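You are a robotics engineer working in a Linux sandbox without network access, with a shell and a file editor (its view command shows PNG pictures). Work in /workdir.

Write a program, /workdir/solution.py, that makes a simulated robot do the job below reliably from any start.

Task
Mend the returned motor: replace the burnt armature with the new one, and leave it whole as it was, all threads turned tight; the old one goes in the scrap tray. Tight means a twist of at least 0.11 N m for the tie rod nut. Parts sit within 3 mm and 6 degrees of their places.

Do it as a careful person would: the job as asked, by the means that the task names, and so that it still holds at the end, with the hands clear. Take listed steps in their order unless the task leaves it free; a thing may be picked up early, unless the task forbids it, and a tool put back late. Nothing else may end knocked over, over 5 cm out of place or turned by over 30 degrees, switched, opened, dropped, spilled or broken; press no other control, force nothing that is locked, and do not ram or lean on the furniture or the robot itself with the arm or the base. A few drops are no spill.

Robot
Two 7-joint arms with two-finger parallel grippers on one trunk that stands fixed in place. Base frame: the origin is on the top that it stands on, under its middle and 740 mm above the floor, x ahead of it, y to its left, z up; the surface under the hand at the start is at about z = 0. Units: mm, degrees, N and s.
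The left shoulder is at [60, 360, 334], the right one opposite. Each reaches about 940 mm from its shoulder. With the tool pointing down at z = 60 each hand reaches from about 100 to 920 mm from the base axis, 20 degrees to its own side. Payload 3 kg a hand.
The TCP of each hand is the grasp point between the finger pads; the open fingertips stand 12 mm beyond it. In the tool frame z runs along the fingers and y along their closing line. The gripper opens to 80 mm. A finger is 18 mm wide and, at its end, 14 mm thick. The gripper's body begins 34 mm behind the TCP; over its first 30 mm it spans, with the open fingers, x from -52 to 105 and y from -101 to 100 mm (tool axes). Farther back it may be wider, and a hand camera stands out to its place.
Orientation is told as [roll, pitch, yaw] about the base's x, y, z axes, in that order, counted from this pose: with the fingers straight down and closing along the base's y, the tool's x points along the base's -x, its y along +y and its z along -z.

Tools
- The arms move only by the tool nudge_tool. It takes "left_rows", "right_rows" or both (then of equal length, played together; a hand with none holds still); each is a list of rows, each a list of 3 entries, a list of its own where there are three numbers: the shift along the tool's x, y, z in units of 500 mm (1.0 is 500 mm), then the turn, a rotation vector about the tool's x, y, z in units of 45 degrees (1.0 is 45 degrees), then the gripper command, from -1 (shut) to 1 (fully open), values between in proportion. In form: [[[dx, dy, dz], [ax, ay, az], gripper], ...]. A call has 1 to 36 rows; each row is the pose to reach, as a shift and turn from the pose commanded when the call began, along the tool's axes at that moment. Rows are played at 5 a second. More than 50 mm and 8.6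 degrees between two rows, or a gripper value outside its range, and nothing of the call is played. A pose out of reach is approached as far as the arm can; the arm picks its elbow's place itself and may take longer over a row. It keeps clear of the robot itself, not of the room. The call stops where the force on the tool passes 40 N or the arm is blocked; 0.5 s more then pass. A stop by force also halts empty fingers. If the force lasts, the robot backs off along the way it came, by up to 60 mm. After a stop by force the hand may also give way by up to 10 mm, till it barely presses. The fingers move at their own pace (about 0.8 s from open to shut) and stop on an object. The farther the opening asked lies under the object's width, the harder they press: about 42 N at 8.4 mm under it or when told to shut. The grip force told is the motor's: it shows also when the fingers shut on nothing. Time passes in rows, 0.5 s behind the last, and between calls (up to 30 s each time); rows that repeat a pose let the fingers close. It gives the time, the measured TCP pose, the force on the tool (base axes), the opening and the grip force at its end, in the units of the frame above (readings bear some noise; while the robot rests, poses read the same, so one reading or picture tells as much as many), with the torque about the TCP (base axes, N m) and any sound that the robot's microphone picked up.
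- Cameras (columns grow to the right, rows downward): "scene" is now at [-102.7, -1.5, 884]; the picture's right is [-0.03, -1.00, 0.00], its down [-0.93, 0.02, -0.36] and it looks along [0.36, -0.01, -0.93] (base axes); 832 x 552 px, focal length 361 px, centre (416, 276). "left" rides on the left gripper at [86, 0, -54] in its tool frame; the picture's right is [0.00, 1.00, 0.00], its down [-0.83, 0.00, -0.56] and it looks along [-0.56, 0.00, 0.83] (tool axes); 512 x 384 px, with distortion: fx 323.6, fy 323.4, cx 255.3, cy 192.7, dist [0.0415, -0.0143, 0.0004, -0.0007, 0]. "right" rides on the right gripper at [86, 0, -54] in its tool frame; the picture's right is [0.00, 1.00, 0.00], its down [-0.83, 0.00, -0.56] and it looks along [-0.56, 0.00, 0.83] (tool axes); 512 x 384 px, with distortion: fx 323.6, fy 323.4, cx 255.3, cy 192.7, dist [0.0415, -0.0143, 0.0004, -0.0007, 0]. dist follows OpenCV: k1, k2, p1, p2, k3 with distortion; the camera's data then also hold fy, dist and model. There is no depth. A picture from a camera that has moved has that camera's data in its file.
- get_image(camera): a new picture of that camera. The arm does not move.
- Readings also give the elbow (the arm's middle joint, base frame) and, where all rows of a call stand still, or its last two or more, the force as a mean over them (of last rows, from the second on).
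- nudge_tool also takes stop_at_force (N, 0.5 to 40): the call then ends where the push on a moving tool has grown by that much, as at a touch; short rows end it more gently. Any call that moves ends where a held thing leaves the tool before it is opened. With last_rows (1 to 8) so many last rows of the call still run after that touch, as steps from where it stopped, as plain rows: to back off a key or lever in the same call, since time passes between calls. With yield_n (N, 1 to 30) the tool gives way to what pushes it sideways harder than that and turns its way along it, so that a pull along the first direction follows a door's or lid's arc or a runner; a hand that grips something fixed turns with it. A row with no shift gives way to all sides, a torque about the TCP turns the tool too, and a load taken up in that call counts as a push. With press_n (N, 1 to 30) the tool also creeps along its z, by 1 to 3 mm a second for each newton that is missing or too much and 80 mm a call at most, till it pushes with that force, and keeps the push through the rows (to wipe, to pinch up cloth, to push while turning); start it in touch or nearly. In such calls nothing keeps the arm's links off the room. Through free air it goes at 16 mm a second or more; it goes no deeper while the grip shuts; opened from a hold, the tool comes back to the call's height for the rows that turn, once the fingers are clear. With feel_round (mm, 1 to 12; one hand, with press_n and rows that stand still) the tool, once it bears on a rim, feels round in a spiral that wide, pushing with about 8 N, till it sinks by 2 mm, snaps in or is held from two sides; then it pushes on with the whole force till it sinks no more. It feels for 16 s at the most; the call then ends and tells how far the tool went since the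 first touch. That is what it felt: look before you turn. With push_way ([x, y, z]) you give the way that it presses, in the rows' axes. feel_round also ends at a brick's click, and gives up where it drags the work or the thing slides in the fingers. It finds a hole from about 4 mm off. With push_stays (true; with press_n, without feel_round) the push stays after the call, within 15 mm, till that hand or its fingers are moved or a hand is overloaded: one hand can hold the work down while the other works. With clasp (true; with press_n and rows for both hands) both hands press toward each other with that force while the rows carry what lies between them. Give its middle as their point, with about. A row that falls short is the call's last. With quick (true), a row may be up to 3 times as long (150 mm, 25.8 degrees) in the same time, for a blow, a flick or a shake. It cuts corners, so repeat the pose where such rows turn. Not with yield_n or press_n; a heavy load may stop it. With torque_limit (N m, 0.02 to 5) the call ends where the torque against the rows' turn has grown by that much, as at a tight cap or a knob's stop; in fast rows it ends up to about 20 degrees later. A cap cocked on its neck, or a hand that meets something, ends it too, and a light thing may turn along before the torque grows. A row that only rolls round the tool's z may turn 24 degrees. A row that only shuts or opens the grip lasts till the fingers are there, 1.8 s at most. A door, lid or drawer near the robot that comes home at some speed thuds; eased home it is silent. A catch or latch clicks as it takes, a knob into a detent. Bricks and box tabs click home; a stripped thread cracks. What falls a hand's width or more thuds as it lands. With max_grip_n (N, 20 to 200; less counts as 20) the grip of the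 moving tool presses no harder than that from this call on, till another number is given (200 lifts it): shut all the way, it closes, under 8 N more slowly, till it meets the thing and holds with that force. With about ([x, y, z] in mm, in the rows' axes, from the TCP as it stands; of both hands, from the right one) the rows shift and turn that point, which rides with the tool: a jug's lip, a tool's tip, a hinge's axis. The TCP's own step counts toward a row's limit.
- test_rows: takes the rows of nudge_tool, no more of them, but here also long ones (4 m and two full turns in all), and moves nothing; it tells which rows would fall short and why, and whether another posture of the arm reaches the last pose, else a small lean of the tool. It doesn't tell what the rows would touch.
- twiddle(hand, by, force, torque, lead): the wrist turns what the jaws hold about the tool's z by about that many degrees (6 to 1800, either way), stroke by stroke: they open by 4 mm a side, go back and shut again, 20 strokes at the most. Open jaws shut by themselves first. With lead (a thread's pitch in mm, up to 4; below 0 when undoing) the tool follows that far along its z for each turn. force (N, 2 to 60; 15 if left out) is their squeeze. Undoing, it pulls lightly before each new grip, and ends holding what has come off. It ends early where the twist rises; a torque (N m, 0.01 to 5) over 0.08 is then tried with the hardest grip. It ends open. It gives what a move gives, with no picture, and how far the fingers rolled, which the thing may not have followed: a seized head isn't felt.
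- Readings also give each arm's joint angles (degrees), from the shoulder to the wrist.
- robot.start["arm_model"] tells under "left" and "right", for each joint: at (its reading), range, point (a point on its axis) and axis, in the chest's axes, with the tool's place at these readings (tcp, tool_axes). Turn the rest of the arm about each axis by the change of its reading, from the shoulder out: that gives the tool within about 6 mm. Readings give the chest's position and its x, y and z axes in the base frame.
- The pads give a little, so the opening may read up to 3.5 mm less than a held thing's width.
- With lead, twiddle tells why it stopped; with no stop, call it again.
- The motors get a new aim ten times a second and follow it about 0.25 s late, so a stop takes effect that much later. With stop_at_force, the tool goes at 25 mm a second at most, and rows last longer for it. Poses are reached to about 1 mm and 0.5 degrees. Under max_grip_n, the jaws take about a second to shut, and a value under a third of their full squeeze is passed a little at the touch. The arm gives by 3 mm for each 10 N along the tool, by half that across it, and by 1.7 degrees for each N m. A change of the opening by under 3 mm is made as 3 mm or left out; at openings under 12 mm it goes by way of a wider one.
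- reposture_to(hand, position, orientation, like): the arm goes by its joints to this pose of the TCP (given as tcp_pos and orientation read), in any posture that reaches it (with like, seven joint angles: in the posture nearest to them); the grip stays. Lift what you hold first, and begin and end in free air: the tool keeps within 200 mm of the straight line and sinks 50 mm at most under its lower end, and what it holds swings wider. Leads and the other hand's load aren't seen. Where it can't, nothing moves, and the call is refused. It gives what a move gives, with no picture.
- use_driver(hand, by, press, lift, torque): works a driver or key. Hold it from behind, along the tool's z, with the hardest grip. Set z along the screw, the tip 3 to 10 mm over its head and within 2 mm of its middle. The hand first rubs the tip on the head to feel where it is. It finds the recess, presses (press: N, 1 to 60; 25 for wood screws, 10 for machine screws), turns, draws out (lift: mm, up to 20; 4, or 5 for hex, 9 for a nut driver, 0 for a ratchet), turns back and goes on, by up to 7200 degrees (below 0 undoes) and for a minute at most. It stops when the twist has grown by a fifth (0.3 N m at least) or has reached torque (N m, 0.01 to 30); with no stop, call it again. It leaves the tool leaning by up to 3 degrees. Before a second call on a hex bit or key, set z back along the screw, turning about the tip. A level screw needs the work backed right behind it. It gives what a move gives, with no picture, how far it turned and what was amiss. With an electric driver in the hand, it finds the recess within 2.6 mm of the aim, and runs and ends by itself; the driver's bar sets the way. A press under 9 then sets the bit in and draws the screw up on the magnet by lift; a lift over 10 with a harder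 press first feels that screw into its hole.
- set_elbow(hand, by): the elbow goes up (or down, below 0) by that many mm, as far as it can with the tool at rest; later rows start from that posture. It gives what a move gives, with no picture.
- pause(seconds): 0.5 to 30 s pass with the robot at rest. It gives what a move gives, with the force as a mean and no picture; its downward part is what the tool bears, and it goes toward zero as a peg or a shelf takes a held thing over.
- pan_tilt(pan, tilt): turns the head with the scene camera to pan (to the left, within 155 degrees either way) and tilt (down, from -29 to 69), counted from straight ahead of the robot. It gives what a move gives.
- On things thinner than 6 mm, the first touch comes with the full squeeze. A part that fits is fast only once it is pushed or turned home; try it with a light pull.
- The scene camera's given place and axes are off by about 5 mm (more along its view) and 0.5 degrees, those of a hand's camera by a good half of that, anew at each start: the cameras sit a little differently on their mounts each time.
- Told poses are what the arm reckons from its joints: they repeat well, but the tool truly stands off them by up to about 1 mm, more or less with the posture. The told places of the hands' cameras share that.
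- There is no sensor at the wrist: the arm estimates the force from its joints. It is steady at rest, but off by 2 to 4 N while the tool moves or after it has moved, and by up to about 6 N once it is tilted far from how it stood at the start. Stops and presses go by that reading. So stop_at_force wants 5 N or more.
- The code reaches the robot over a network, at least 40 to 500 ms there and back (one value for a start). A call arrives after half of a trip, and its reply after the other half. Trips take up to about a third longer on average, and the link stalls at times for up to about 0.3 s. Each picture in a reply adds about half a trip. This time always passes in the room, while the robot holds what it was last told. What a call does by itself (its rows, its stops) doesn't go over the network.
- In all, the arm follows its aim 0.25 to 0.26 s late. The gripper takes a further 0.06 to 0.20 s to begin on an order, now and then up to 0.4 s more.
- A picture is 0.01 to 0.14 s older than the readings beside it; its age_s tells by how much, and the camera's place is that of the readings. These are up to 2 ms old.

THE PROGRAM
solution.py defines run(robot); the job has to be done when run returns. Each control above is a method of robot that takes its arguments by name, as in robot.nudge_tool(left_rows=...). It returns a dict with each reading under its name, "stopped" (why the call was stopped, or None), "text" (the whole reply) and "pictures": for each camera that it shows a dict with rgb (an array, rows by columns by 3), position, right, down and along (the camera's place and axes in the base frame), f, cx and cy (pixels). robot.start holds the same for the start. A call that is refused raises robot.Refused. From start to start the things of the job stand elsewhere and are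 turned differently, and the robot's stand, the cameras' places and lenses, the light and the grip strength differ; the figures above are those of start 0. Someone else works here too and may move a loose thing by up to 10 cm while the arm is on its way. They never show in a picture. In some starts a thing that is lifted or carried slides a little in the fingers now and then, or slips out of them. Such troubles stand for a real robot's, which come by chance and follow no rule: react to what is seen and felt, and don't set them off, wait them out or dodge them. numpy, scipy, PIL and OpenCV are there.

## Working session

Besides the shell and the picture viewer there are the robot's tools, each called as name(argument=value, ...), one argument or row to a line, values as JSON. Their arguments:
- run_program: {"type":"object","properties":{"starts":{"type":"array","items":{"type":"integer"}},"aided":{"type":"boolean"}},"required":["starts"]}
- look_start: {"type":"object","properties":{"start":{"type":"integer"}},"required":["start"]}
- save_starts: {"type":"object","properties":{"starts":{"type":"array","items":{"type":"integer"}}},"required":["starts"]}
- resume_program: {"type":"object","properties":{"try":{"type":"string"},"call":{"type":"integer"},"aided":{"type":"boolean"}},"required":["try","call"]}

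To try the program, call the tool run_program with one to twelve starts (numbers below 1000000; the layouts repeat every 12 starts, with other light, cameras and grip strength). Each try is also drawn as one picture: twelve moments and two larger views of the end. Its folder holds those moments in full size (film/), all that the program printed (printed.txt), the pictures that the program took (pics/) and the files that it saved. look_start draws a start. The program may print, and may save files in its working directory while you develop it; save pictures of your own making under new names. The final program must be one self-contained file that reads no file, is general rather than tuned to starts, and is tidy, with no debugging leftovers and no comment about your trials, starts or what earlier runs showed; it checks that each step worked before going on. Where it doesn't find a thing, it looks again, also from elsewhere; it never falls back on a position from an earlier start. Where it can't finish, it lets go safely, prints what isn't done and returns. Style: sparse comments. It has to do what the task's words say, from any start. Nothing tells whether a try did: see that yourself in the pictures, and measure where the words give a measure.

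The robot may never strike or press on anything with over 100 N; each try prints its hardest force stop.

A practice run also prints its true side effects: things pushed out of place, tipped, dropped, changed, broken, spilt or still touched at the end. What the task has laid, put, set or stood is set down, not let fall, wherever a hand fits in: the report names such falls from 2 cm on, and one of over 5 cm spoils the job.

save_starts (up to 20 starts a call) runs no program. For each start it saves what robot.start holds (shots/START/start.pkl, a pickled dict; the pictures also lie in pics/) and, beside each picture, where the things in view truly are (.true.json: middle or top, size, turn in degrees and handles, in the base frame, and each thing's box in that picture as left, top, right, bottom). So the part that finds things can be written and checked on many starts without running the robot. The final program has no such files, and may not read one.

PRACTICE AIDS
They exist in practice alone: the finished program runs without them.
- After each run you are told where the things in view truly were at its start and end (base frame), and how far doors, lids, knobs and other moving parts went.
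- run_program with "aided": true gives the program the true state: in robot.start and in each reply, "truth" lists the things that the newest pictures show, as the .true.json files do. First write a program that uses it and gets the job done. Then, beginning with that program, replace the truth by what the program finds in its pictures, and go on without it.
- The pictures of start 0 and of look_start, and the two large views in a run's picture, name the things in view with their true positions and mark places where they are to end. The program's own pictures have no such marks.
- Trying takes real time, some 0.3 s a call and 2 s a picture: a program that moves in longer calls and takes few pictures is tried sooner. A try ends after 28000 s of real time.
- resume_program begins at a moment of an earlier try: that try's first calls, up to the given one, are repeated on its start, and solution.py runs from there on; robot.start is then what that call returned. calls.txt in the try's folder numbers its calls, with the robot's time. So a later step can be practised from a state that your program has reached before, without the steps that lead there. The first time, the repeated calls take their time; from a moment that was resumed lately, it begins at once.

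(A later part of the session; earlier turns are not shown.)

```bash
cd /workdir; ls; ls src dev runs | head -100
```

```text
dev
pics
runs
shots
solution.py
src
start0
dev:
base.py
kin.py
layouts.json
sheet.py
things.json
vis.py

runs:
002_start1
003_start0
004_start0
005_start1
006_start1
007_start1
008_start1
009_start1
010_start1
011_start1
012_start1
013_start1
014_start1
015_start2
016_start13
016_start14
016_start25
016_start26
016_start37
016_start38
017_start48
017_start49
017_start50
017_start51
017_start52
017_start53
017_start54
017_start55
017_start56
017_start57
017_start58
017_start59

src:
1_shapes.py
2_arm.py
3_bench.py
```

```bash
cd /workdir; cat src/1_shapes.py
```

```text
"""Replaces the armature of the returned motor.

The left hand strips and rebuilds the motor. The right hand holds the old armature while its
bearing is pulled, lays it in the tray, and holds the new one upright for the left hand to take.
Units are mm, degrees and N, in the base frame.
"""
from collections import namedtuple

import cv2
import numpy as np
from scipy.spatial.transform import Rotation

UP = np.array([0.0, 0.0, 1.0])
DOWN_AXES = np.diag([-1.0, 1.0, -1.0])


def turn(yaw):
    return Rotation.from_euler('z', yaw, degrees=True).as_matrix()


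def frame(yaw, pitch=0.0, roll=0.0):
    """Tool axes: fingers down, then pitched about their closing line, rolled and turned."""
    return Rotation.from_euler('ZXY', [yaw, roll, pitch], degrees=True).as_matrix() @ DOWN_AXES


def along(yaw):
    return turn(yaw)[:, 0]


def direction(vector):
    return np.degrees(np.arctan2(vector[1], vector[0]))


def wrap(angle, period=360.0):
    return (angle + period / 2) % period - period / 2


def level(point, z):
    return np.array([point[0], point[1], z], float)


def apart(a, b):
    return np.hypot(a[0] - b[0], a[1] - b[1])


def ramp(value, zero, one):
    return np.clip((value - zero) / (one - zero), 0, 1)


# Shapes: convex pieces under the colour they show, with the long side along x and the foot at z = 0.

def post(radius, low, high, x=0.0):
    a = np.linspace(0, 2 * np.pi, 48, endpoint=False)
    return np.vstack([np.c_[x + radius * np.cos(a), radius * np.sin(a), 0 * a + z] for z in (low, high)])


def flange(radius, low, high):
    return np.vstack([post(radius, low, high), post(6, low, high, -ROD), post(6, low, high, ROD)])


def roller(radius, start, end):
    return post(radius, start, end)[:, ::-1] + CORE_RADIUS * UP


def block(length, width, high):
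    return np.array([[x * length / 2, y * width / 2, z] for x in (-1, 1) for y in (-1, 1) for z in (0, high)])


ROD = 31.0
CORE_RADIUS = 15.0

# Marks are small round features, such as holes, that give the place more exactly than an outline.
Shape = namedtuple('Shape', 'period layers marks', defaults=[()])
Fit = namedtuple('Fit', 'score place yaw')


def coloured(period, colour, pieces, marks=()):
    return Shape(period, [('solid', pieces), (colour, pieces)], marks)


def holes(radius, z, *offsets):
    return [('dark', post(radius, z, z, x)) for x in offsets]


NUT = coloured(0, 'red', [post(7.2, 0, 14)], holes(1.9, 14, 0))
SPACER = coloured(0, 'brass', [post(6, 0, 8)], holes(2.6, 8, 0))
BEARING = coloured(0, 'grey', [post(9.5, 0, 7)], holes(2.5, 7, 0))
RING = coloured(180, 'warm', [flange(22, 0, 12)], holes(2.8, 12, -ROD, ROD))
SHIELD = coloured(180, 'teal', [flange(22.5, 23, 27), post(22, 0, 27)], holes(2.8, 27, -ROD, ROD))
ARMATURE = Shape(360, [
    ('solid', [roller(2.5, -45, 55.7), roller(12, -17, 17.5), roller(15, -12.5, 12.5), roller(6.3, 17, 35.5)]),
    ('warm', [roller(6.3, 19.5, 35.5)])])
MOTOR = Shape(180, [('red', [post(7, 115, 129, -ROD), post(7, 115, 129, ROD)]),
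                    ('teal', [flange(22.5, 111, 115), post(22, 88, 115)])], holes(1.9, 129, -ROD, ROD))
RODS = Shape(180, [('solid', [post(2, 110, 122, x) for x in (-ROD, ROD)])],
             [('solid', post(2, 110, 122, x)) for x in (-ROD, ROD)])
STAND = coloured(180, 'grey', [block(104, 40, 35), block(148, 22, 4)])
TRAY = coloured(180, 'red', [block(170, 120, 30)])
BIN = Shape(180, [('solid', [block(160, 140, 70)])])
LEAFLET = Shape(360, [('solid', [np.array([[x, y, z] for y in (-210, 210) for x, z in ((0, 0), (42, 60), (90, 0))])])])


class View:
    """A picture, split into colours by their hue relative to the green mat."""

    def __init__(self, picture, shift=0.0, rows=None):
        self.picture = picture
        self.origin = np.array(picture['position'], float) + shift
        self.axes = np.array([picture[key] for key in ('right', 'down', 'along')], float)
        light = np.log(cv2.GaussianBlur(np.asarray(picture['rgb'], np.float32), (0, 0), 0.7) + 4)
        hue = light[..., ::2] - light[..., 1:2]
        mat = np.array([-0.62, -0.31], np.float32)
        for spread in ((0.3, 0.2), (0.2, 0.08)):
            alike = (np.abs(hue - mat) < spread).all(-1)
            if alike.sum() > 2000:
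                mat = np.median(hue[alike], axis=0)
        r, b = np.moveaxis(hue - mat, -1, 0)
        seen = np.zeros_like(r)
        seen[1:rows or -1, 1:-1] = 1
        solid = ramp(np.maximum(abs(r) / 0.3, abs(b) / 0.13), 0.8, 1.6)
        bright = np.exp(light.max(-1))
        colours = dict(seen=1, solid=solid, mat=1 - solid, dark=1 - bright / np.median(bright),
                       red=ramp(r, 0.8, 1.7) * ramp(b, -0.3, -0.1),
                       teal=ramp(b, 0.08, 0.24) * ramp(r, 0.42, 0.25),
                       warm=ramp(r, 0.45, 0.85) * ramp(b, 0.02, -0.1),
                       brass=ramp(r, 0.2, 0.5) * ramp(b, -0.25, -0.6),
                       grey=solid * ramp(r, 1.0, 0.8) * ramp(b, -0.15, 0.0))
        self.colours = {name: seen * share for name, share in colours.items()}

    def project(self, points):
        x, y, depth = np.moveaxis((points - self.origin) @ self.axes.T, -1, 0)
        x, y = x / np.maximum(depth, 1), y / np.maximum(depth, 1)
        k1, k2, p1, p2, _ = self.picture.get('dist', [0] * 5)
        r2 = np.minimum(x * x + y * y, 2)
        scale = 1 + k1 * r2 + k2 * r2 * r2
        u = x * scale + 2 * p1 * x * y + p2 * (r2 + 2 * x * x)
        v = y * scale + 2 * p2 * x * y + p1 * (r2 + 2 * y * y)
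        f = self.picture['f']
        return (np.float32(f * u + self.picture['cx']), np.float32(self.picture.get('fy', f) * v + self.picture['cy']))

    def sample(self, colour, points):
        return cv2.remap(self.colours[colour], *self.project(points), cv2.INTER_LINEAR)

    def cast(self, points, z):
        """Where the points appear to lie on the level z."""
        rays = points - self.origin
        return self.origin + rays * (z - self.origin[2]) / rays[:, 2:]

    def match(self, shape, place, yaws, reach, cell, blur):
        """Slides the shape's outlines over a plan of the picture; a perfect fit scores 1."""
        corners = np.vstack([piece for _, pieces in shape.layers for piece in pieces])
        z = place[2] + corners[:, 2].mean()
        outlines = [[[(self.cast(piece @ turn(yaw).T + place, z) - place)[:, :2] / cell for piece in pieces]
                     for _, pieces in shape.layers] for yaw in yaws]
        half = int(max(abs(piece).max() for o in outlines for pieces in o for piece in pieces) + 4 * blur / cell) + 2
        slide = int(reach / cell) + 1
        steps = np.arange(-half - slide, half + slide + 1) * cell
        plane = np.stack([*np.meshgrid(steps + place[0], steps + place[1]), np.full((len(steps),) * 2, z)], -1)
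        plans = [self.sample(colour, plane) for colour, _ in shape.layers]
        scores = np.ones((len(yaws), 2 * slide + 1, 2 * slide + 1), np.float32)
        for score, outline in zip(scores, outlines):
            for plan, pieces in zip(plans, outline):
                mask = np.zeros((2 * half + 1,) * 2, np.uint8)
                for piece in pieces:
                    cv2.fillConvexPoly(mask, cv2.convexHull(np.int32(np.round((piece + half) * 16))), 1, shift=4)
                mask = np.float32(mask)
                kernel = -cv2.Laplacian(cv2.GaussianBlur(mask, (0, 0), blur / cell), -1)
                fit = cv2.matchTemplate(plan, kernel / (kernel * mask).sum(), cv2.TM_CCORR)
                score *= np.maximum(fit, 1e-3) ** (1 / len(plans))
        k, v, u = np.unravel_index(scores.argmax(), scores.shape)
        shift = np.array([summit(scores[k, v]) - slide, summit(scores[k, :, u]) - slide, 0]) * cell
        yaw = np.interp(summit(scores.max((1, 2))), np.arange(len(yaws)), yaws)
        return Fit(float(scores[k, v, u]), place + shift, yaw)

    def pixel(self, place):
        return np.linalg.norm(place - self.origin) / self.picture['f']

    def search(self, shape, place, reach):
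        """Looks for the shape, turned any way, within reach of a place."""
        cell = max(1.0, self.pixel(place))
        fit = self.match(shape, place, np.arange(0, shape.period or 1, 8.0), reach, cell, 2 * cell)
        return self.refine(shape, fit.place, fit.yaw, 10 * cell)

    def refine(self, shape, place, yaw, reach=6.0):
        pixel = self.pixel(place + shape.layers[0][1][0][:, 2].max() * UP)
        yaws = yaw + (np.arange(-8, 9, 2.0) if shape.period else np.zeros(1))
        return self.match(shape, np.array(place, float), yaws, reach, pixel, 3 * pixel)

    def pinpoint(self, shape, fit):
        """Corrects the fit of an outline by the shape's marks."""
        spots = []
        for colour, piece in shape.marks:
            spot = turn(fit.yaw) @ piece.mean(0)
            pixel = self.pixel(fit.place + spot)
            mark = Shape(0, [(colour, [piece - level(piece.mean(0), 0)])])
            start = fit.place + level(spot, 0)
            found = self.match(mark, start, [0.0], 3.0, pixel / 3, 1.5 * pixel)
            if found.score < 0.12:
                return fit
            spots.append(found.place)
        if not spots:
            return fit
        line = spots[-1] - spots[0]
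        return Fit(fit.score, np.mean(spots, 0), fit.yaw + (line.any() and wrap(direction(line) - fit.yaw, 180)))


def summit(values):
    i = int(np.argmax(values))
    if not 0 < i < len(values) - 1:
        return i
    before, top, after = values[i - 1:i + 2]
    return i + 0.5 * (after - before) / max(2 * top - before - after, 1e-9)
```

```bash
cd /workdir; cat src/2_arm.py; cat src/3_bench.py
```

```text
class Mishap(Exception):
    """A step went wrong; another go at it may succeed."""


class Slipped(Mishap):
    """The held thing left the fingers."""


def hand_points(opening):
    """Points on the fingers, body and camera of a hand, in the tool frame."""
    fingers = [[x, side * (opening / 2 + share * width), z]
               for z, width in ((12, 14), (0, 14), (-12, 24), (-24, 38)) for x in (-9, 9)
               for side in (-1, 1) for share in (0, 0.5, 1)]
    body = [[x, y, z] for x in np.linspace(-50, 50, 6) for y in np.linspace(-101, 101, 11) for z in (-35, -100)
            if z == -35 or abs(x) == 50 or abs(y) == 101]
    camera = [[x, y, z] for x in (78, 105) for y in (-25, 0, 25) for z in (-40, -80)]
    return np.array(fingers + body + camera, float)


class Arm:
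    """Moves one hand to poses in the base frame, keeping track of the pose last commanded."""

    def __init__(self, rig, name, side):
        self.rig, self.name, self.side = rig, name, side
        self.base = np.array([60.0, 360.0 * side, 0.0])
        self.grip = self.gap / 40 - 1
        self.hang = 0.0
        self.camera_shift = np.zeros(3)
        self.resync()

    def reading(self, key):
        return np.array(self.rig.readings[f'{self.name}_{key}'], float)

    @property
    def place(self):
        return self.reading('tcp_pos')

    @property
    def axes(self):
        return Rotation.from_euler('xyz', self.reading('orientation'), degrees=True).as_matrix() @ DOWN_AXES

    @property
    def gap(self):
        return float(self.reading('finger_gap'))

    def twist(self, place, yaw):
        """The wrist's angle off the middle of its range, for a hand that points down."""
        out = np.asarray(place) - self.base
        return wrap(yaw - np.degrees(np.arctan2(out[..., 1], out[..., 0])) + 45 * self.side)

    def ease(self, places, yaw, axes):
        """How far a pose keeps from the limits of the arm's comfortable range."""
        wrist = places - 210 * axes[:, 2] - self.base
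        reach = np.hypot(wrist[..., 0], wrist[..., 1])
        return np.minimum.reduce([reach - 290, 780 - reach, 135 - abs(self.twist(places, yaw))])

    def reaches(self, place, axes):
        poses = self.path(level(place, max(self.aim[2], 200)), axes, 35)[::-4][::-1] + [(place, axes)]
        return f'{self.name} hand would fall short' not in self.rig.call('test_rows', **self.rows(poses))

    def resync(self, mm=0.4, degrees=0.2):
        self.aim, self.aim_axes = self.place, self.axes
        self.doubt = np.diag([mm ** 2] * 3 + [np.radians(degrees) ** 2] * 3)

    def track(self, place, axes, free):
        """Filters the commanded pose, which is never told, from the readings after free moves."""
        carry = np.eye(6)
        carry[:3, 3:] = np.cross(place - self.aim, np.eye(3))
        self.doubt = carry @ self.doubt @ carry.T + np.diag([1e-3] * 3 + [1e-8] * 3)
        far = np.linalg.norm(place - self.aim) > 8 or np.trace(axes.T @ self.aim_axes) < 2.99
        self.aim, self.aim_axes = place, axes
        if free and far:
            miss = np.r_[self.place - place, Rotation.from_matrix(self.axes @ axes.T).as_rotvec()]
            if np.linalg.norm(miss[:3]) > 5 or np.linalg.norm(miss[3:]) > 0.04:
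                self.resync()
                raise Mishap(f'the {self.name} hand fell short of its aim')
            gain = self.doubt @ np.linalg.inv(self.doubt + np.diag([0.3] * 3 + [np.radians(0.3) ** 2] * 3))
            change = gain @ miss
            self.doubt -= gain @ self.doubt
            self.aim, self.aim_axes = place + change[:3], Rotation.from_rotvec(change[3:]).as_matrix() @ axes

    def path(self, place, axes, step, start=None):
        """Poses along a straight line; the hand turns the way that its wrist allows."""
        origin, origin_axes = start or (self.aim, self.aim_axes)
        first, last = (Rotation.from_matrix(a @ DOWN_AXES).as_euler('ZXY', degrees=True) for a in (origin_axes, axes))
        change = wrap(last - first)
        if abs(change[0]) > 10:
            swing = wrap(direction(place - self.base) - direction(origin - self.base))
            change[0] = self.twist(place, last[0]) - self.twist(origin, first[0]) + swing
        count = int(max(np.linalg.norm(place - origin) / step, abs(change).sum() / 8)) + 1
        shares = np.arange(1, count + 1)[:, None] / count
        return [(p, frame(yaw, pitch, roll))
                for p, (yaw, roll, pitch) in zip(origin + shares * (place - origin), first + shares * change)]

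    def rows(self, poses):
        back = self.aim_axes.T
        return {f'{self.name}_rows': [
            [(back @ (place - self.aim) / 500).tolist(),
             (Rotation.from_matrix(back @ axes).as_rotvec(degrees=True) / 45).tolist(), self.grip]
            for place, axes in poses]}

    def play(self, poses, free=True, **options):
        """Tells whether a touch that was asked for ended the move."""
        for i in range(0, len(poses), 36):
            batch = poses[i:i + 36]
            reply = self.rig.call('nudge_tool', **self.rows(batch), **options)
            stopped = reply['stopped']
            if stopped and 'left the tool' in stopped:
                raise Slipped(f'it slipped out of the {self.name} hand')
            if stopped and options:
                return True
            if stopped:
                raise Mishap(f'the {self.name} hand met something')
            if 'out of reach' in reply['text']:
                self.resync()
            self.track(*batch[-1], free)
        return False

    def move(self, place, axes=None, step=35.0, free=True):
        self.play(self.path(np.array(place, float), self.aim_axes if axes is None else axes, step), free)

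    def rise(self, z, step=20.0):
        if z > self.aim[2]:
            self.move(level(self.aim, z), step=step)

    def feel(self, place, force=7.0, step=2.0):
        """Creeps toward a place and tells whether something stopped the hand."""
        return self.play(self.path(np.array(place, float), self.aim_axes, step), False, stop_at_force=force)

    def settle(self, place, axes, point):
        """Brings a point of the tool to a place, coming down anew until the joints' stiction is made up for."""
        aim = place - axes @ point
        for _ in range(6):
            self.play(self.path(aim + 6 * UP, axes, 10) + self.path(aim, axes, 2, (aim + 6 * UP, axes)), False)
            miss = place - self.place - self.axes @ point
            if np.hypot(*miss[:2]) < 0.25:
                break
            aim = aim + 0.8 * miss

    def jaws(self, opening):
        self.grip = float(np.clip(opening / 40 - 1, -1, 1))
        self.rig.call('nudge_tool', **self.rows([(self.aim, self.aim_axes)]))

    def close_on(self, width, slack=2.5):
        self.jaws(0)
        if not width - 1 - slack < self.gap < width + slack:
            raise Mishap(f'the {self.name} hand closed to {self.gap:.0f} mm on a thing of {width:.0f} mm')

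    def look(self):
        picture = self.rig.call('get_image', camera=self.name)['pictures'][self.name]
        return View(picture, self.axes @ self.camera_shift, rows=272)


class Rig:
    def __init__(self, robot):
        self.robot, self.readings = robot, dict(robot.start)
        self.left, self.right = Arm(self, 'left', 1), Arm(self, 'right', -1)

    def call(self, control, **arguments):
        try:
            reply = getattr(self.robot, control)(**arguments)
        except self.robot.Refused as refusal:
            raise Mishap(f'{control} was refused: {refusal}') from None
        self.readings.update(reply)
        if reply.get('stopped') or control == 'twiddle':
            self.left.resync()
            self.right.resync()
        return reply


def box_distance(*beyond):
    """Signed distance to a box, from how far a point lies beyond each pair of its faces."""
    return np.sqrt(sum(np.maximum(b, 0) ** 2 for b in beyond)) + np.minimum(np.maximum.reduce(beyond), 0)


class Grasp(namedtuple('Grasp', 'site width opening yaw pitch roll cost', defaults=[0.0] * 4)):
    """A way to hold a thing; the TCP's site and the hand's yaw are counted in the thing's own frame."""

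    def pose(self, place, yaw):
        return place + turn(yaw) @ self.site, frame(yaw + self.yaw, self.pitch, self.roll)


def armature_grasps():
    """Ways to pick a lying armature out of a tight place; the skew ones straighten it as the jaws shut."""
    grasps = []
    sites = ((0, 30, 20, 0.6, 0), (31, 12.5, 20, 0.7, 4), (-36, 5, 40, 0.85, 8), (47, 5, 30, 0.75, 11))
    for site, width, most_skew, widening, cost in sites:
        for skew in range(-most_skew, most_skew + 1, 10):
            opening = width + 14 + widening * abs(skew)
            for yaw in (skew, skew + 180):
                for pitch, roll in ((0, 0), (0, -12), (0, 12), (-15, 0), (15, 0)):
                    height = 17.5 + abs(roll) / 75 * (opening / 2 + 14) + abs(pitch) / 10
                    grasps.append(Grasp(np.array([site, 0, height]), width, opening, yaw, pitch, roll,
                                        cost + abs(skew) / 8 + abs(roll) / 3 + abs(pitch) / 6))
    return grasps


class Bench:
    """Where the things stand, and how much room they leave."""

    # Each thing's bulk, as boxes of length, width and height.
    BULK = {'motor': [(146, 98, 6), (98, 70, 36), (76, 46, 130)], 'stand': [(104, 40, 36), (148, 22, 7)],
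            'tray': [(172, 122, 30)], 'left bin': [(170, 160, 70)], 'right bin': [(170, 160, 70)],
            'armature': [(112, 8, 19), (72, 14, 22), (36, 30, 30)],
            'shield': [(74, 45, 27)], 'ring': [(74, 44, 12)], 'bearing': [(19, 19, 7)], 'spacer': [(12, 12, 8)],
            'first nut': [(15, 15, 14)], 'second nut': [(15, 15, 14)]}
    UNKNOWN = [(40, 40, 40)]

    def __init__(self):
        self.things = {}

    def room(self, points, without=()):
        """The least distance from the points (last axis but one) to anything on the bench."""
        x, y, z = np.moveaxis(np.float32(points), -1, 0)
        from_bases = np.hypot(x - 60, abs(y) - 360)
        gaps = np.minimum.reduce([np.hypot(x, y) - 55, from_bases - 85, 600 - x,
                                  box_distance(from_bases - 120, 240 - z, z - 430)])
        for name, fit in self.things.items():
            if name in without:
                continue
            c, s, _ = map(float, along(fit.yaw))
            dx, dy = x - float(fit.place[0]), y - float(fit.place[1])
            u, v = c * dx + s * dy, abs(c * dy - s * dx)
            if name == 'leaflet':
                gaps = np.minimum(gaps, box_distance(np.maximum(0.57 * z - 0.82 * u, z - 270), -u, v - 215) - 5)
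            else:
                for length, width, height in self.BULK.get(name, self.UNKNOWN):
                    gaps = np.minimum(gaps, box_distance(abs(u) - length / 2, v - width / 2, z - height))
        return gaps.min(-1)

    def hand_room(self, places, axes, opening, without=()):
        return self.room(np.asarray(places)[..., None, :] + hand_points(opening) @ axes.T, without)

    def merit(self, arm, grasp, places, yaw, without=()):
        """Rates a grasp of a thing that lies at these places; below 0 it is too tight or too awkward."""
        tool, axes = grasp.pose(places, yaw)
        ease = arm.ease(tool, yaw + grasp.yaw, axes)
        room = self.hand_room(tool, axes, grasp.opening, without)
        return np.minimum(room, 20) + np.minimum(ease, 15) / 3 - 5 - grasp.cost

    def best_grasp(self, arm, grasps, name):
        fit = self.things[name]
        merits = np.array([self.merit(arm, grasp, fit.place, fit.yaw, [name]) for grasp in grasps])
        for i in np.argsort(-merits, kind='stable')[:8]:
            if merits[i] > -15 and arm.reaches(*grasps[i].pose(fit.place, fit.yaw)):
                return grasps[i]
        raise Mishap(f'the hand has no room to take the {name}')

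    def free_spots(self, name, uses, keep_clear=None):
        """Places and turns for a thing, the best first, at which each (arm, grasp) of uses can handle it."""
        grid = np.array([[x, y, 0] for x in range(100, 470, 12) for y in range(-290, 320, 12)], float)
        length, width, height = np.max(self.BULK[name], 0)
        outline = np.array([[x * length / 2, y * width / 2, 1] for x in np.linspace(-1, 1, 7) for y in (-1, 0, 1)])
        spin = self.room(grid[:, None] + post(115, 190, 190)[:48:2]) - 5
        near = np.hypot(*(grid - self.things['motor'].place)[:, :2].T) / 50
        if keep_clear is not None:
            low = keep_clear[keep_clear[:, 2] < height + 10]
            spin = np.minimum(spin, np.linalg.norm((grid[:, None] - low)[..., :2], axis=-1).min(1) - length / 2)
        yaws, scores = range(0, 360, 30), []
        for yaw in yaws:
            around = self.room(grid[:, None] + outline @ turn(yaw).T, [name]) - 15
            merits = [self.merit(arm, grasp, grid, yaw, [name]) for arm, grasp in uses]
            scores.append(np.minimum.reduce(merits + [around, spin]) - near)
        return [Fit(scores[k][i], grid[i], yaws[k])
                for k, i in zip(*np.unravel_index(np.argsort(-np.array(scores), None)[:400], np.shape(scores)))]

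    def spin_height(self, place, least):
        """The lowest height at which a hand can turn all the way round over a place."""
        heights = np.arange(least, 400.0, 15.0)
        column = np.array([level(place, z) for z in heights])
        room = np.minimum.reduce([self.hand_room(column, frame(yaw), 60) for yaw in range(0, 360, 30)])
        return heights[np.argmax(np.minimum(room, 15))]

    def travel(self, arm, place, axes):
        """Goes up, across and down, crossing as low as is clear for the hand and what hangs from it."""
        points = np.vstack([hand_points(arm.gap), post(38, arm.hang, arm.hang)[:48:4] if arm.hang else np.zeros(3)])
        crossings = []
        for z in np.arange(max(place[2], min(arm.aim[2], 150)), max(place[2], 400) + 1, 25):
            start = level(arm.aim, max(z, arm.aim[2]))
            poses = arm.path(level(place, z), axes, 35, (start, arm.aim_axes))
            room = self.room(np.array([p + points @ a.T for p, a in poses])).min()
            crossings.append((min(room, 25), -z, start, poses))
            if room >= 25:
                break
        _, _, start, poses = max(crossings, key=lambda crossing: crossing[:2])
        if start[2] > arm.aim[2] + 1:
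            poses = arm.path(start, arm.aim_axes, 25) + poses
        if poses[-1][0][2] > place[2] + 1:
            poses += arm.path(np.array(place, float), axes, 25, poses[-1])
        arm.play(poses)
```

```bash
cd /workdir; cat solution.py | head -150; cat dev/things.json | head -60; cat /tmp/p3.py
```

```text
import numpy as np, cv2
from scipy.spatial.transform import Rotation as Rot

DOWN = np.diag([-1.0, 1.0, -1.0])


def rot(axis, deg):
    return Rot.from_euler(axis, deg, degrees=True).as_matrix()


def frame(roll=0.0, pitch=0.0, yaw=0.0):
    return rot('xyz', [roll, pitch, yaw]) @ DOWN


def angles(R):
    return Rot.from_matrix(R @ DOWN).as_euler('xyz', degrees=True)


LOG = open('log.txt', 'w')
np.set_printoptions(suppress=True, precision=2, linewidth=220)


def log(*a):
    print(*a, file=LOG, flush=True)


class Arm:
    def __init__(self, rig, side):
        self.rig, self.side = rig, side
        self.grip = 1.0 if self.gap > 78 else (-1.0 if self.read('finger_force') > 8 else self.gap / 40 - 1)
        self.sync(0.5, 0.25)

    def read(self, key):
        return self.rig.last[self.side + '_' + key]

    p = property(lambda s: np.array(s.read('tcp_pos'), float))
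    R = property(lambda s: frame(*s.read('orientation')))
    force = property(lambda s: np.array(s.read('wrist_force'), float))
    gap = property(lambda s: s.read('finger_gap'))
    joints = property(lambda s: np.array(s.read('joint angles'), float))

    def sync(self, mm=0.1, deg=0.05):
        self.cp, self.cR = self.p, self.R
        self.P = np.diag([mm ** 2] * 3 + [np.radians(deg) ** 2] * 3)

    def track(self, p, R, free):
        d = p - self.cp
        F = np.eye(6)
        F[:3, 3:] = np.cross(d, np.eye(3))
        self.P = F @ self.P @ F.T + np.diag([1e-3] * 3 + [1e-8] * 3)
        moved = np.linalg.norm(d) > 4 or np.trace(R.T @ self.cR) < 2.99
        self.cp, self.cR = p, R
        if free and moved:
            z = np.r_[self.p - p, Rot.from_matrix(self.R @ R.T).as_rotvec()]
            if np.linalg.norm(z[:3]) > 6 or np.linalg.norm(z[3:]) > 0.04:
                log('  short', z)
                self.sync(0.6, 0.3)
                return
            K = self.P @ np.linalg.inv(self.P + np.diag([0.3] * 3 + [np.radians(0.3) ** 2] * 3))
            x = K @ z
            self.P = self.P - K @ self.P
            self.cp, self.cR = p + x[:3], Rot.from_rotvec(x[3:]).as_matrix() @ R

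    def rows(self, way, step=40.0, turn=7.5):
        p, R, out = self.cp, self.cR, []
        for q, S in way:
            q = np.array(q, float)
            w = Rot.from_matrix(R.T @ S).as_rotvec()
            n = max(1, int(np.ceil(max(np.linalg.norm(q - p) / step, np.degrees(np.linalg.norm(w)) / turn))))
            for k in range(1, n + 1):
                out.append((p + (q - p) * k / n, R @ Rot.from_rotvec(w * k / n).as_matrix()))
            p, R = q, S
        return out

    def play(self, poses, free=True, **kw):
        for i in range(0, len(poses), 36):
            part = poses[i:i + 36]
            p0, R0 = self.cp, self.cR
            rows = [[(R0.T @ (x[0] - p0) / 500).tolist(),
                     (Rot.from_matrix(R0.T @ x[1]).as_rotvec(degrees=True) / 45).tolist(), x[2] if len(x) > 2 else self.grip]
                    for x in part]
            r = self.rig.call('nudge_tool', **{self.side + '_rows': rows}, **kw)
            self.grip = rows[-1][2]
            if r['stopped']:
                break
            if 'press_n' in kw or 'yield_n' in kw:
                self.sync(1.0, 0.3)
            else:
                self.track(np.array(part[-1][0], float), part[-1][1], free)
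        return r

    def go(self, p=None, R=None, step=40.0, turn=7.5, **kw):
        return self.play(self.rows([(self.cp if p is None else p, self.cR if R is None else R)], step, turn), **kw)

    def jaws(self, mm, n=1, **kw):
        self.grip = float(np.clip(mm / 40.0 - 1, -1, 1))
        return self.rig.call('nudge_tool', **{self.side + '_rows': [[[0, 0, 0], [0, 0, 0], self.grip]] * n}, **kw)

    def shot(self):
        return self.rig.call('get_image', camera=self.side)['pictures'][self.side]


class Rig:
    def __init__(self, robot):
        self.robot, self.last = robot, dict(robot.start)
        self.left, self.right = Arm(self, 'left'), Arm(self, 'right')
        self.n = 0

    def call(self, name, **kw):
        r = getattr(self.robot, name)(**kw)
        self.n += 1
        self.last.update({k: v for k, v in r.items() if k not in ('pictures',)})
        if r.get('stopped'):
            log('STOP', self.n, name, r['stopped'])
            self.left.sync(0.3, 0.15)
            self.right.sync(0.3, 0.15)
        elif name in ('twiddle', 'reposture_to', 'set_elbow'):
            getattr(self, kw['hand']).sync(0.6, 0.3)
        odd = [t for t in r['text'].split('\n') if not t.startswith(('left_', 'right_', 'chest', 'head', 'time_s', 'stop', 'taken', 'left joints', 'right joints', 'pictures'))]
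        if odd:
            log('  text', self.n, odd)
        extra = {k: v for k, v in r.items() if not k.startswith(('left', 'right', 'chest', 'head', 'time', 'text', 'truth', 'pict', 'stop', 'taken'))}
        return r

    def show(self, arm, tag=''):
        log(tag, self.n, 't', self.last['time_s'], 'p', arm.p, 'e', arm.p - arm.cp, 'o', arm.read('orientation'), 'F', arm.force, 'T', arm.read('torque'), 'gap', arm.gap, arm.read('finger_force'), 'j7', arm.joints[6])

    def truth(self, *names):
        for t in self.last.get('truth', []):
            if any(n in t['name'] for n in names) and not any(n in t['name'] for n in ('leaflet', 'bin', 'tray')):
                log('   ', t['name'], t.get('centre'), t['size'], t['yaw'], t.get('tilt'), t.get('foot_top_z'))


CAM_P = np.array([86.0, 0, -54.0])
CAM_A = np.array([-0.563, 0, 0.8265])


def view_pose(target, dist, R):
    return np.array(target, float) - R @ (CAM_A * dist + CAM_P)

def run(robot):
    import json
    g = Rig(robot)
    a, b = g.left, g.right
    T = lambda n: next((t for t in g.last['truth'] if t['name'] == n), None)
    for arm, y in ((b, -560), (a, 520)):
        arm.go([min(arm.cp[0], 470), arm.cp[1], max(arm.cp[2], 320)], step=25)
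        arm.go([330, y, 400], frame())
    g.call('pan_tilt', pan=0, tilt=62); g.call('get_image', camera='scene')
    json.dump(g.last['truth'], open('truth.json', 'w'))
{"0": {"motor": [[210.0, 0.0, 0.0], -90], "stand": [[267.1687337549149, -200.25358521068327, 0.0], 89.31083488464355], "armature": [[129.28989928337165, -199.69846310392956, 0.0], 70.0], "tray": [[304.0, 300.0, 0.0], -63.0], "leaflet": [[303.51469741740823, -91.68415722119786, 0.0], 1.0]}, "1": {"motor": [[210.0, -150.0, 0.0], -90], "stand": [[270.33944963508765, -362.6950833445506, 0.0], 89.4061427116394], "armature": [[313.526708147705, -252.40330099830675, 0.0], 314.0], "tray": [[251.0, 192.0, 0.0], -104.0], "leaflet": [[407.73506914992697, -195.7314997163081, 0.0], 4.0]}, "2": {"motor": [[210.0, -150.0, 0.0], -90], "stand": [[270.55459638231827, -354.79801635553207, 0.0], 90.31084394454956], "armature": [[328.7860619515673, -259.1697777844051, 0.0], 310.0], "tray": [[204.0, 197.0, 0.0], -124.0], "leaflet": [[404.51469741740823, -89.31584277880214, 0.0], -1.0]}, "3": {"motor": [[210.0, -150.0, 0.0], -90], "stand": [[273.29191730839693, -362.0749098772426, 0.0], 89.76481294631958], "armature": [[322.28989928337165, -345.69846310392956, 0.0], 70.0], "tray": [[216.0, 120.0, 0.0], -80.0], "leaflet": [[396.55878519265724, -198.36780143179135, 0.0], 2.0]}, "4": {"motor": [[210.0, -150.0, 0.0], -90], "stand": [[266.9572759654064, -362.72060284292894, 0.0], 89.8728175163269], "armature": [[96.378186779085, -146.8063084796916, 0.0], 106.0], "tray": [[246.0, 179.0, 0.0], -76.0], "leaflet": [[368.2382463419522, -244.5990048363404, 0.0], 16.0]}, "5": {"motor": [[210.0, -150.0, 0.0], -90], "stand": [[268.232096044957, -363.4701333365558, 0.0], 89.83246040344238], "armature": [[343.3456530317943, -307.284275872613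, 0.0], 228.0], "tray": [[158.0, 88.0, 0.0], -89.0], "leaflet": [[413.6322498961836, -71.94958022255592, 0.0], -3.0]}, "6": {"motor": [[210.0, -150.0, 0.0], -90], "stand": [[269.86129875054996, -362.5506925457556, 0.0], 89.8614706993103], "armature": [[271.34323149190413, -267.59000819968753, 0.0], 317.0], "tray": [[181.0, 173.0, 0.0], -105.0], "leaflet": [[394.73506914992697, -37.73149971630809, 0.0], 4.0]}, "7": {"motor": [[210.0, 50.0, 0.0], -90], "stand": [[270.47046590300226, -158.5425036085445, 0.0], 90.01095867156982], "armature": [[231.24471741852423, -39.545084971874736, 0.0], 18.0], "tray": [[321.0, 361.0, 0.0], -87.0], "leaflet": [[362.60875652918776, -24.063478163913775, 0.0], 12.0]}, "8": {"motor": [[210.0, -150.0, 0.0], -90], "stand": [[273.6722144246486, -355.7608792806975, 0.0], 89.91054582595825], "armature": [[278.3473578139295, -45.41473796429463, 0.0], 118.0], "tray": [[254.0, 181.0, 0.0], -68.0], "leaflet": [[376.60875652918776, -290.06347816391377, 0.0], 12.0]}, "9": {"motor": [[210.0, -150.0, 0.0], -90], "stand": [[271.8064120438762, -363.28616899701257, 0.0], 89.61656093597412], "armature": [[243.47735768366172, -271.97260947684134, 0.0], 84.0], "tray": [[177.0, 139.0, 0.0], -106.0], "leaflet": [[376.6880751325692, -94.09592587638228, 0.0], 9.0]}, "10": {"motor": [[210.0, -150.0, 0.0], -90], "stand": [[269.0944485498779, -364.47336887641296, 0.0], 89.1857647895813], "armature": [[100.2940952255126, -166.17037086855467, 0.0], 255.0], "tray": [[203.0, 109.0, 0.0], -98.0], "leaflet": [[351.02863709696163, -242.91300329467146, 0.0], -6.0]}, "11": {"motor": [[210.0, -50.0, 0.0], -90], "stand": [[265.8994110322043, -257.0647925738092, 0.0], 90.12900876998901], "armature": [[303.924038765061, -140.13175911166536, 0.0], 190.0], "tray": [[135.0, 157.0, 0.0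], -77.0], "leaflet": [[425.51469741740823, 30.315842778802143, 0.0], 1.0]}}import sys,glob,json,time; sys.path.insert(0,'dev')
from vis import load
for f in ('1_shapes','2_arm','3_bench'): exec(open(f'src/{f}.py').read())
np.set_printoptions(suppress=True,precision=0,linewidth=200)
for d in sorted(glob.glob('runs/017_start*')):
    s=int(d[-2:])%12; T=json.load(open('dev/things.json'))[str(s)]; m=np.array(T['motor'][0]); sc=View(load(d+'/pics/007_scene.png'))
    print(s,[('%.2f'%f.score,f.place-m,round(f.yaw)) for f in (sc.match(BIN,np.array([540.,y,0]),[0.],220,4,8) for y in (480,-580))])
# own clearance of the armature grasps
own=[(-45,-21,2.5),(-21,-17,4),(-17,-12.5,12),(-12.5,12.5,15),(12.5,17.5,12),(17.5,35.5,6.3),(35.5,55.7,2.5)]
for g in armature_grasps():
    if g.pitch==0 and g.roll==0 and 0<=g.yaw<90:
        P=np.array([[x,s*g.opening/2,0] for x in np.linspace(-9,9,7) for s in (-1,1)])@turn(g.yaw).T+g.site
        print(g.site[0],g.yaw,g.opening,round(min(box_distance(abs(P[:,0]-(a+b)/2)-(b-a)/2,abs(P[:,1])-r).min() for a,b,r in own),1),end=' | ')
```

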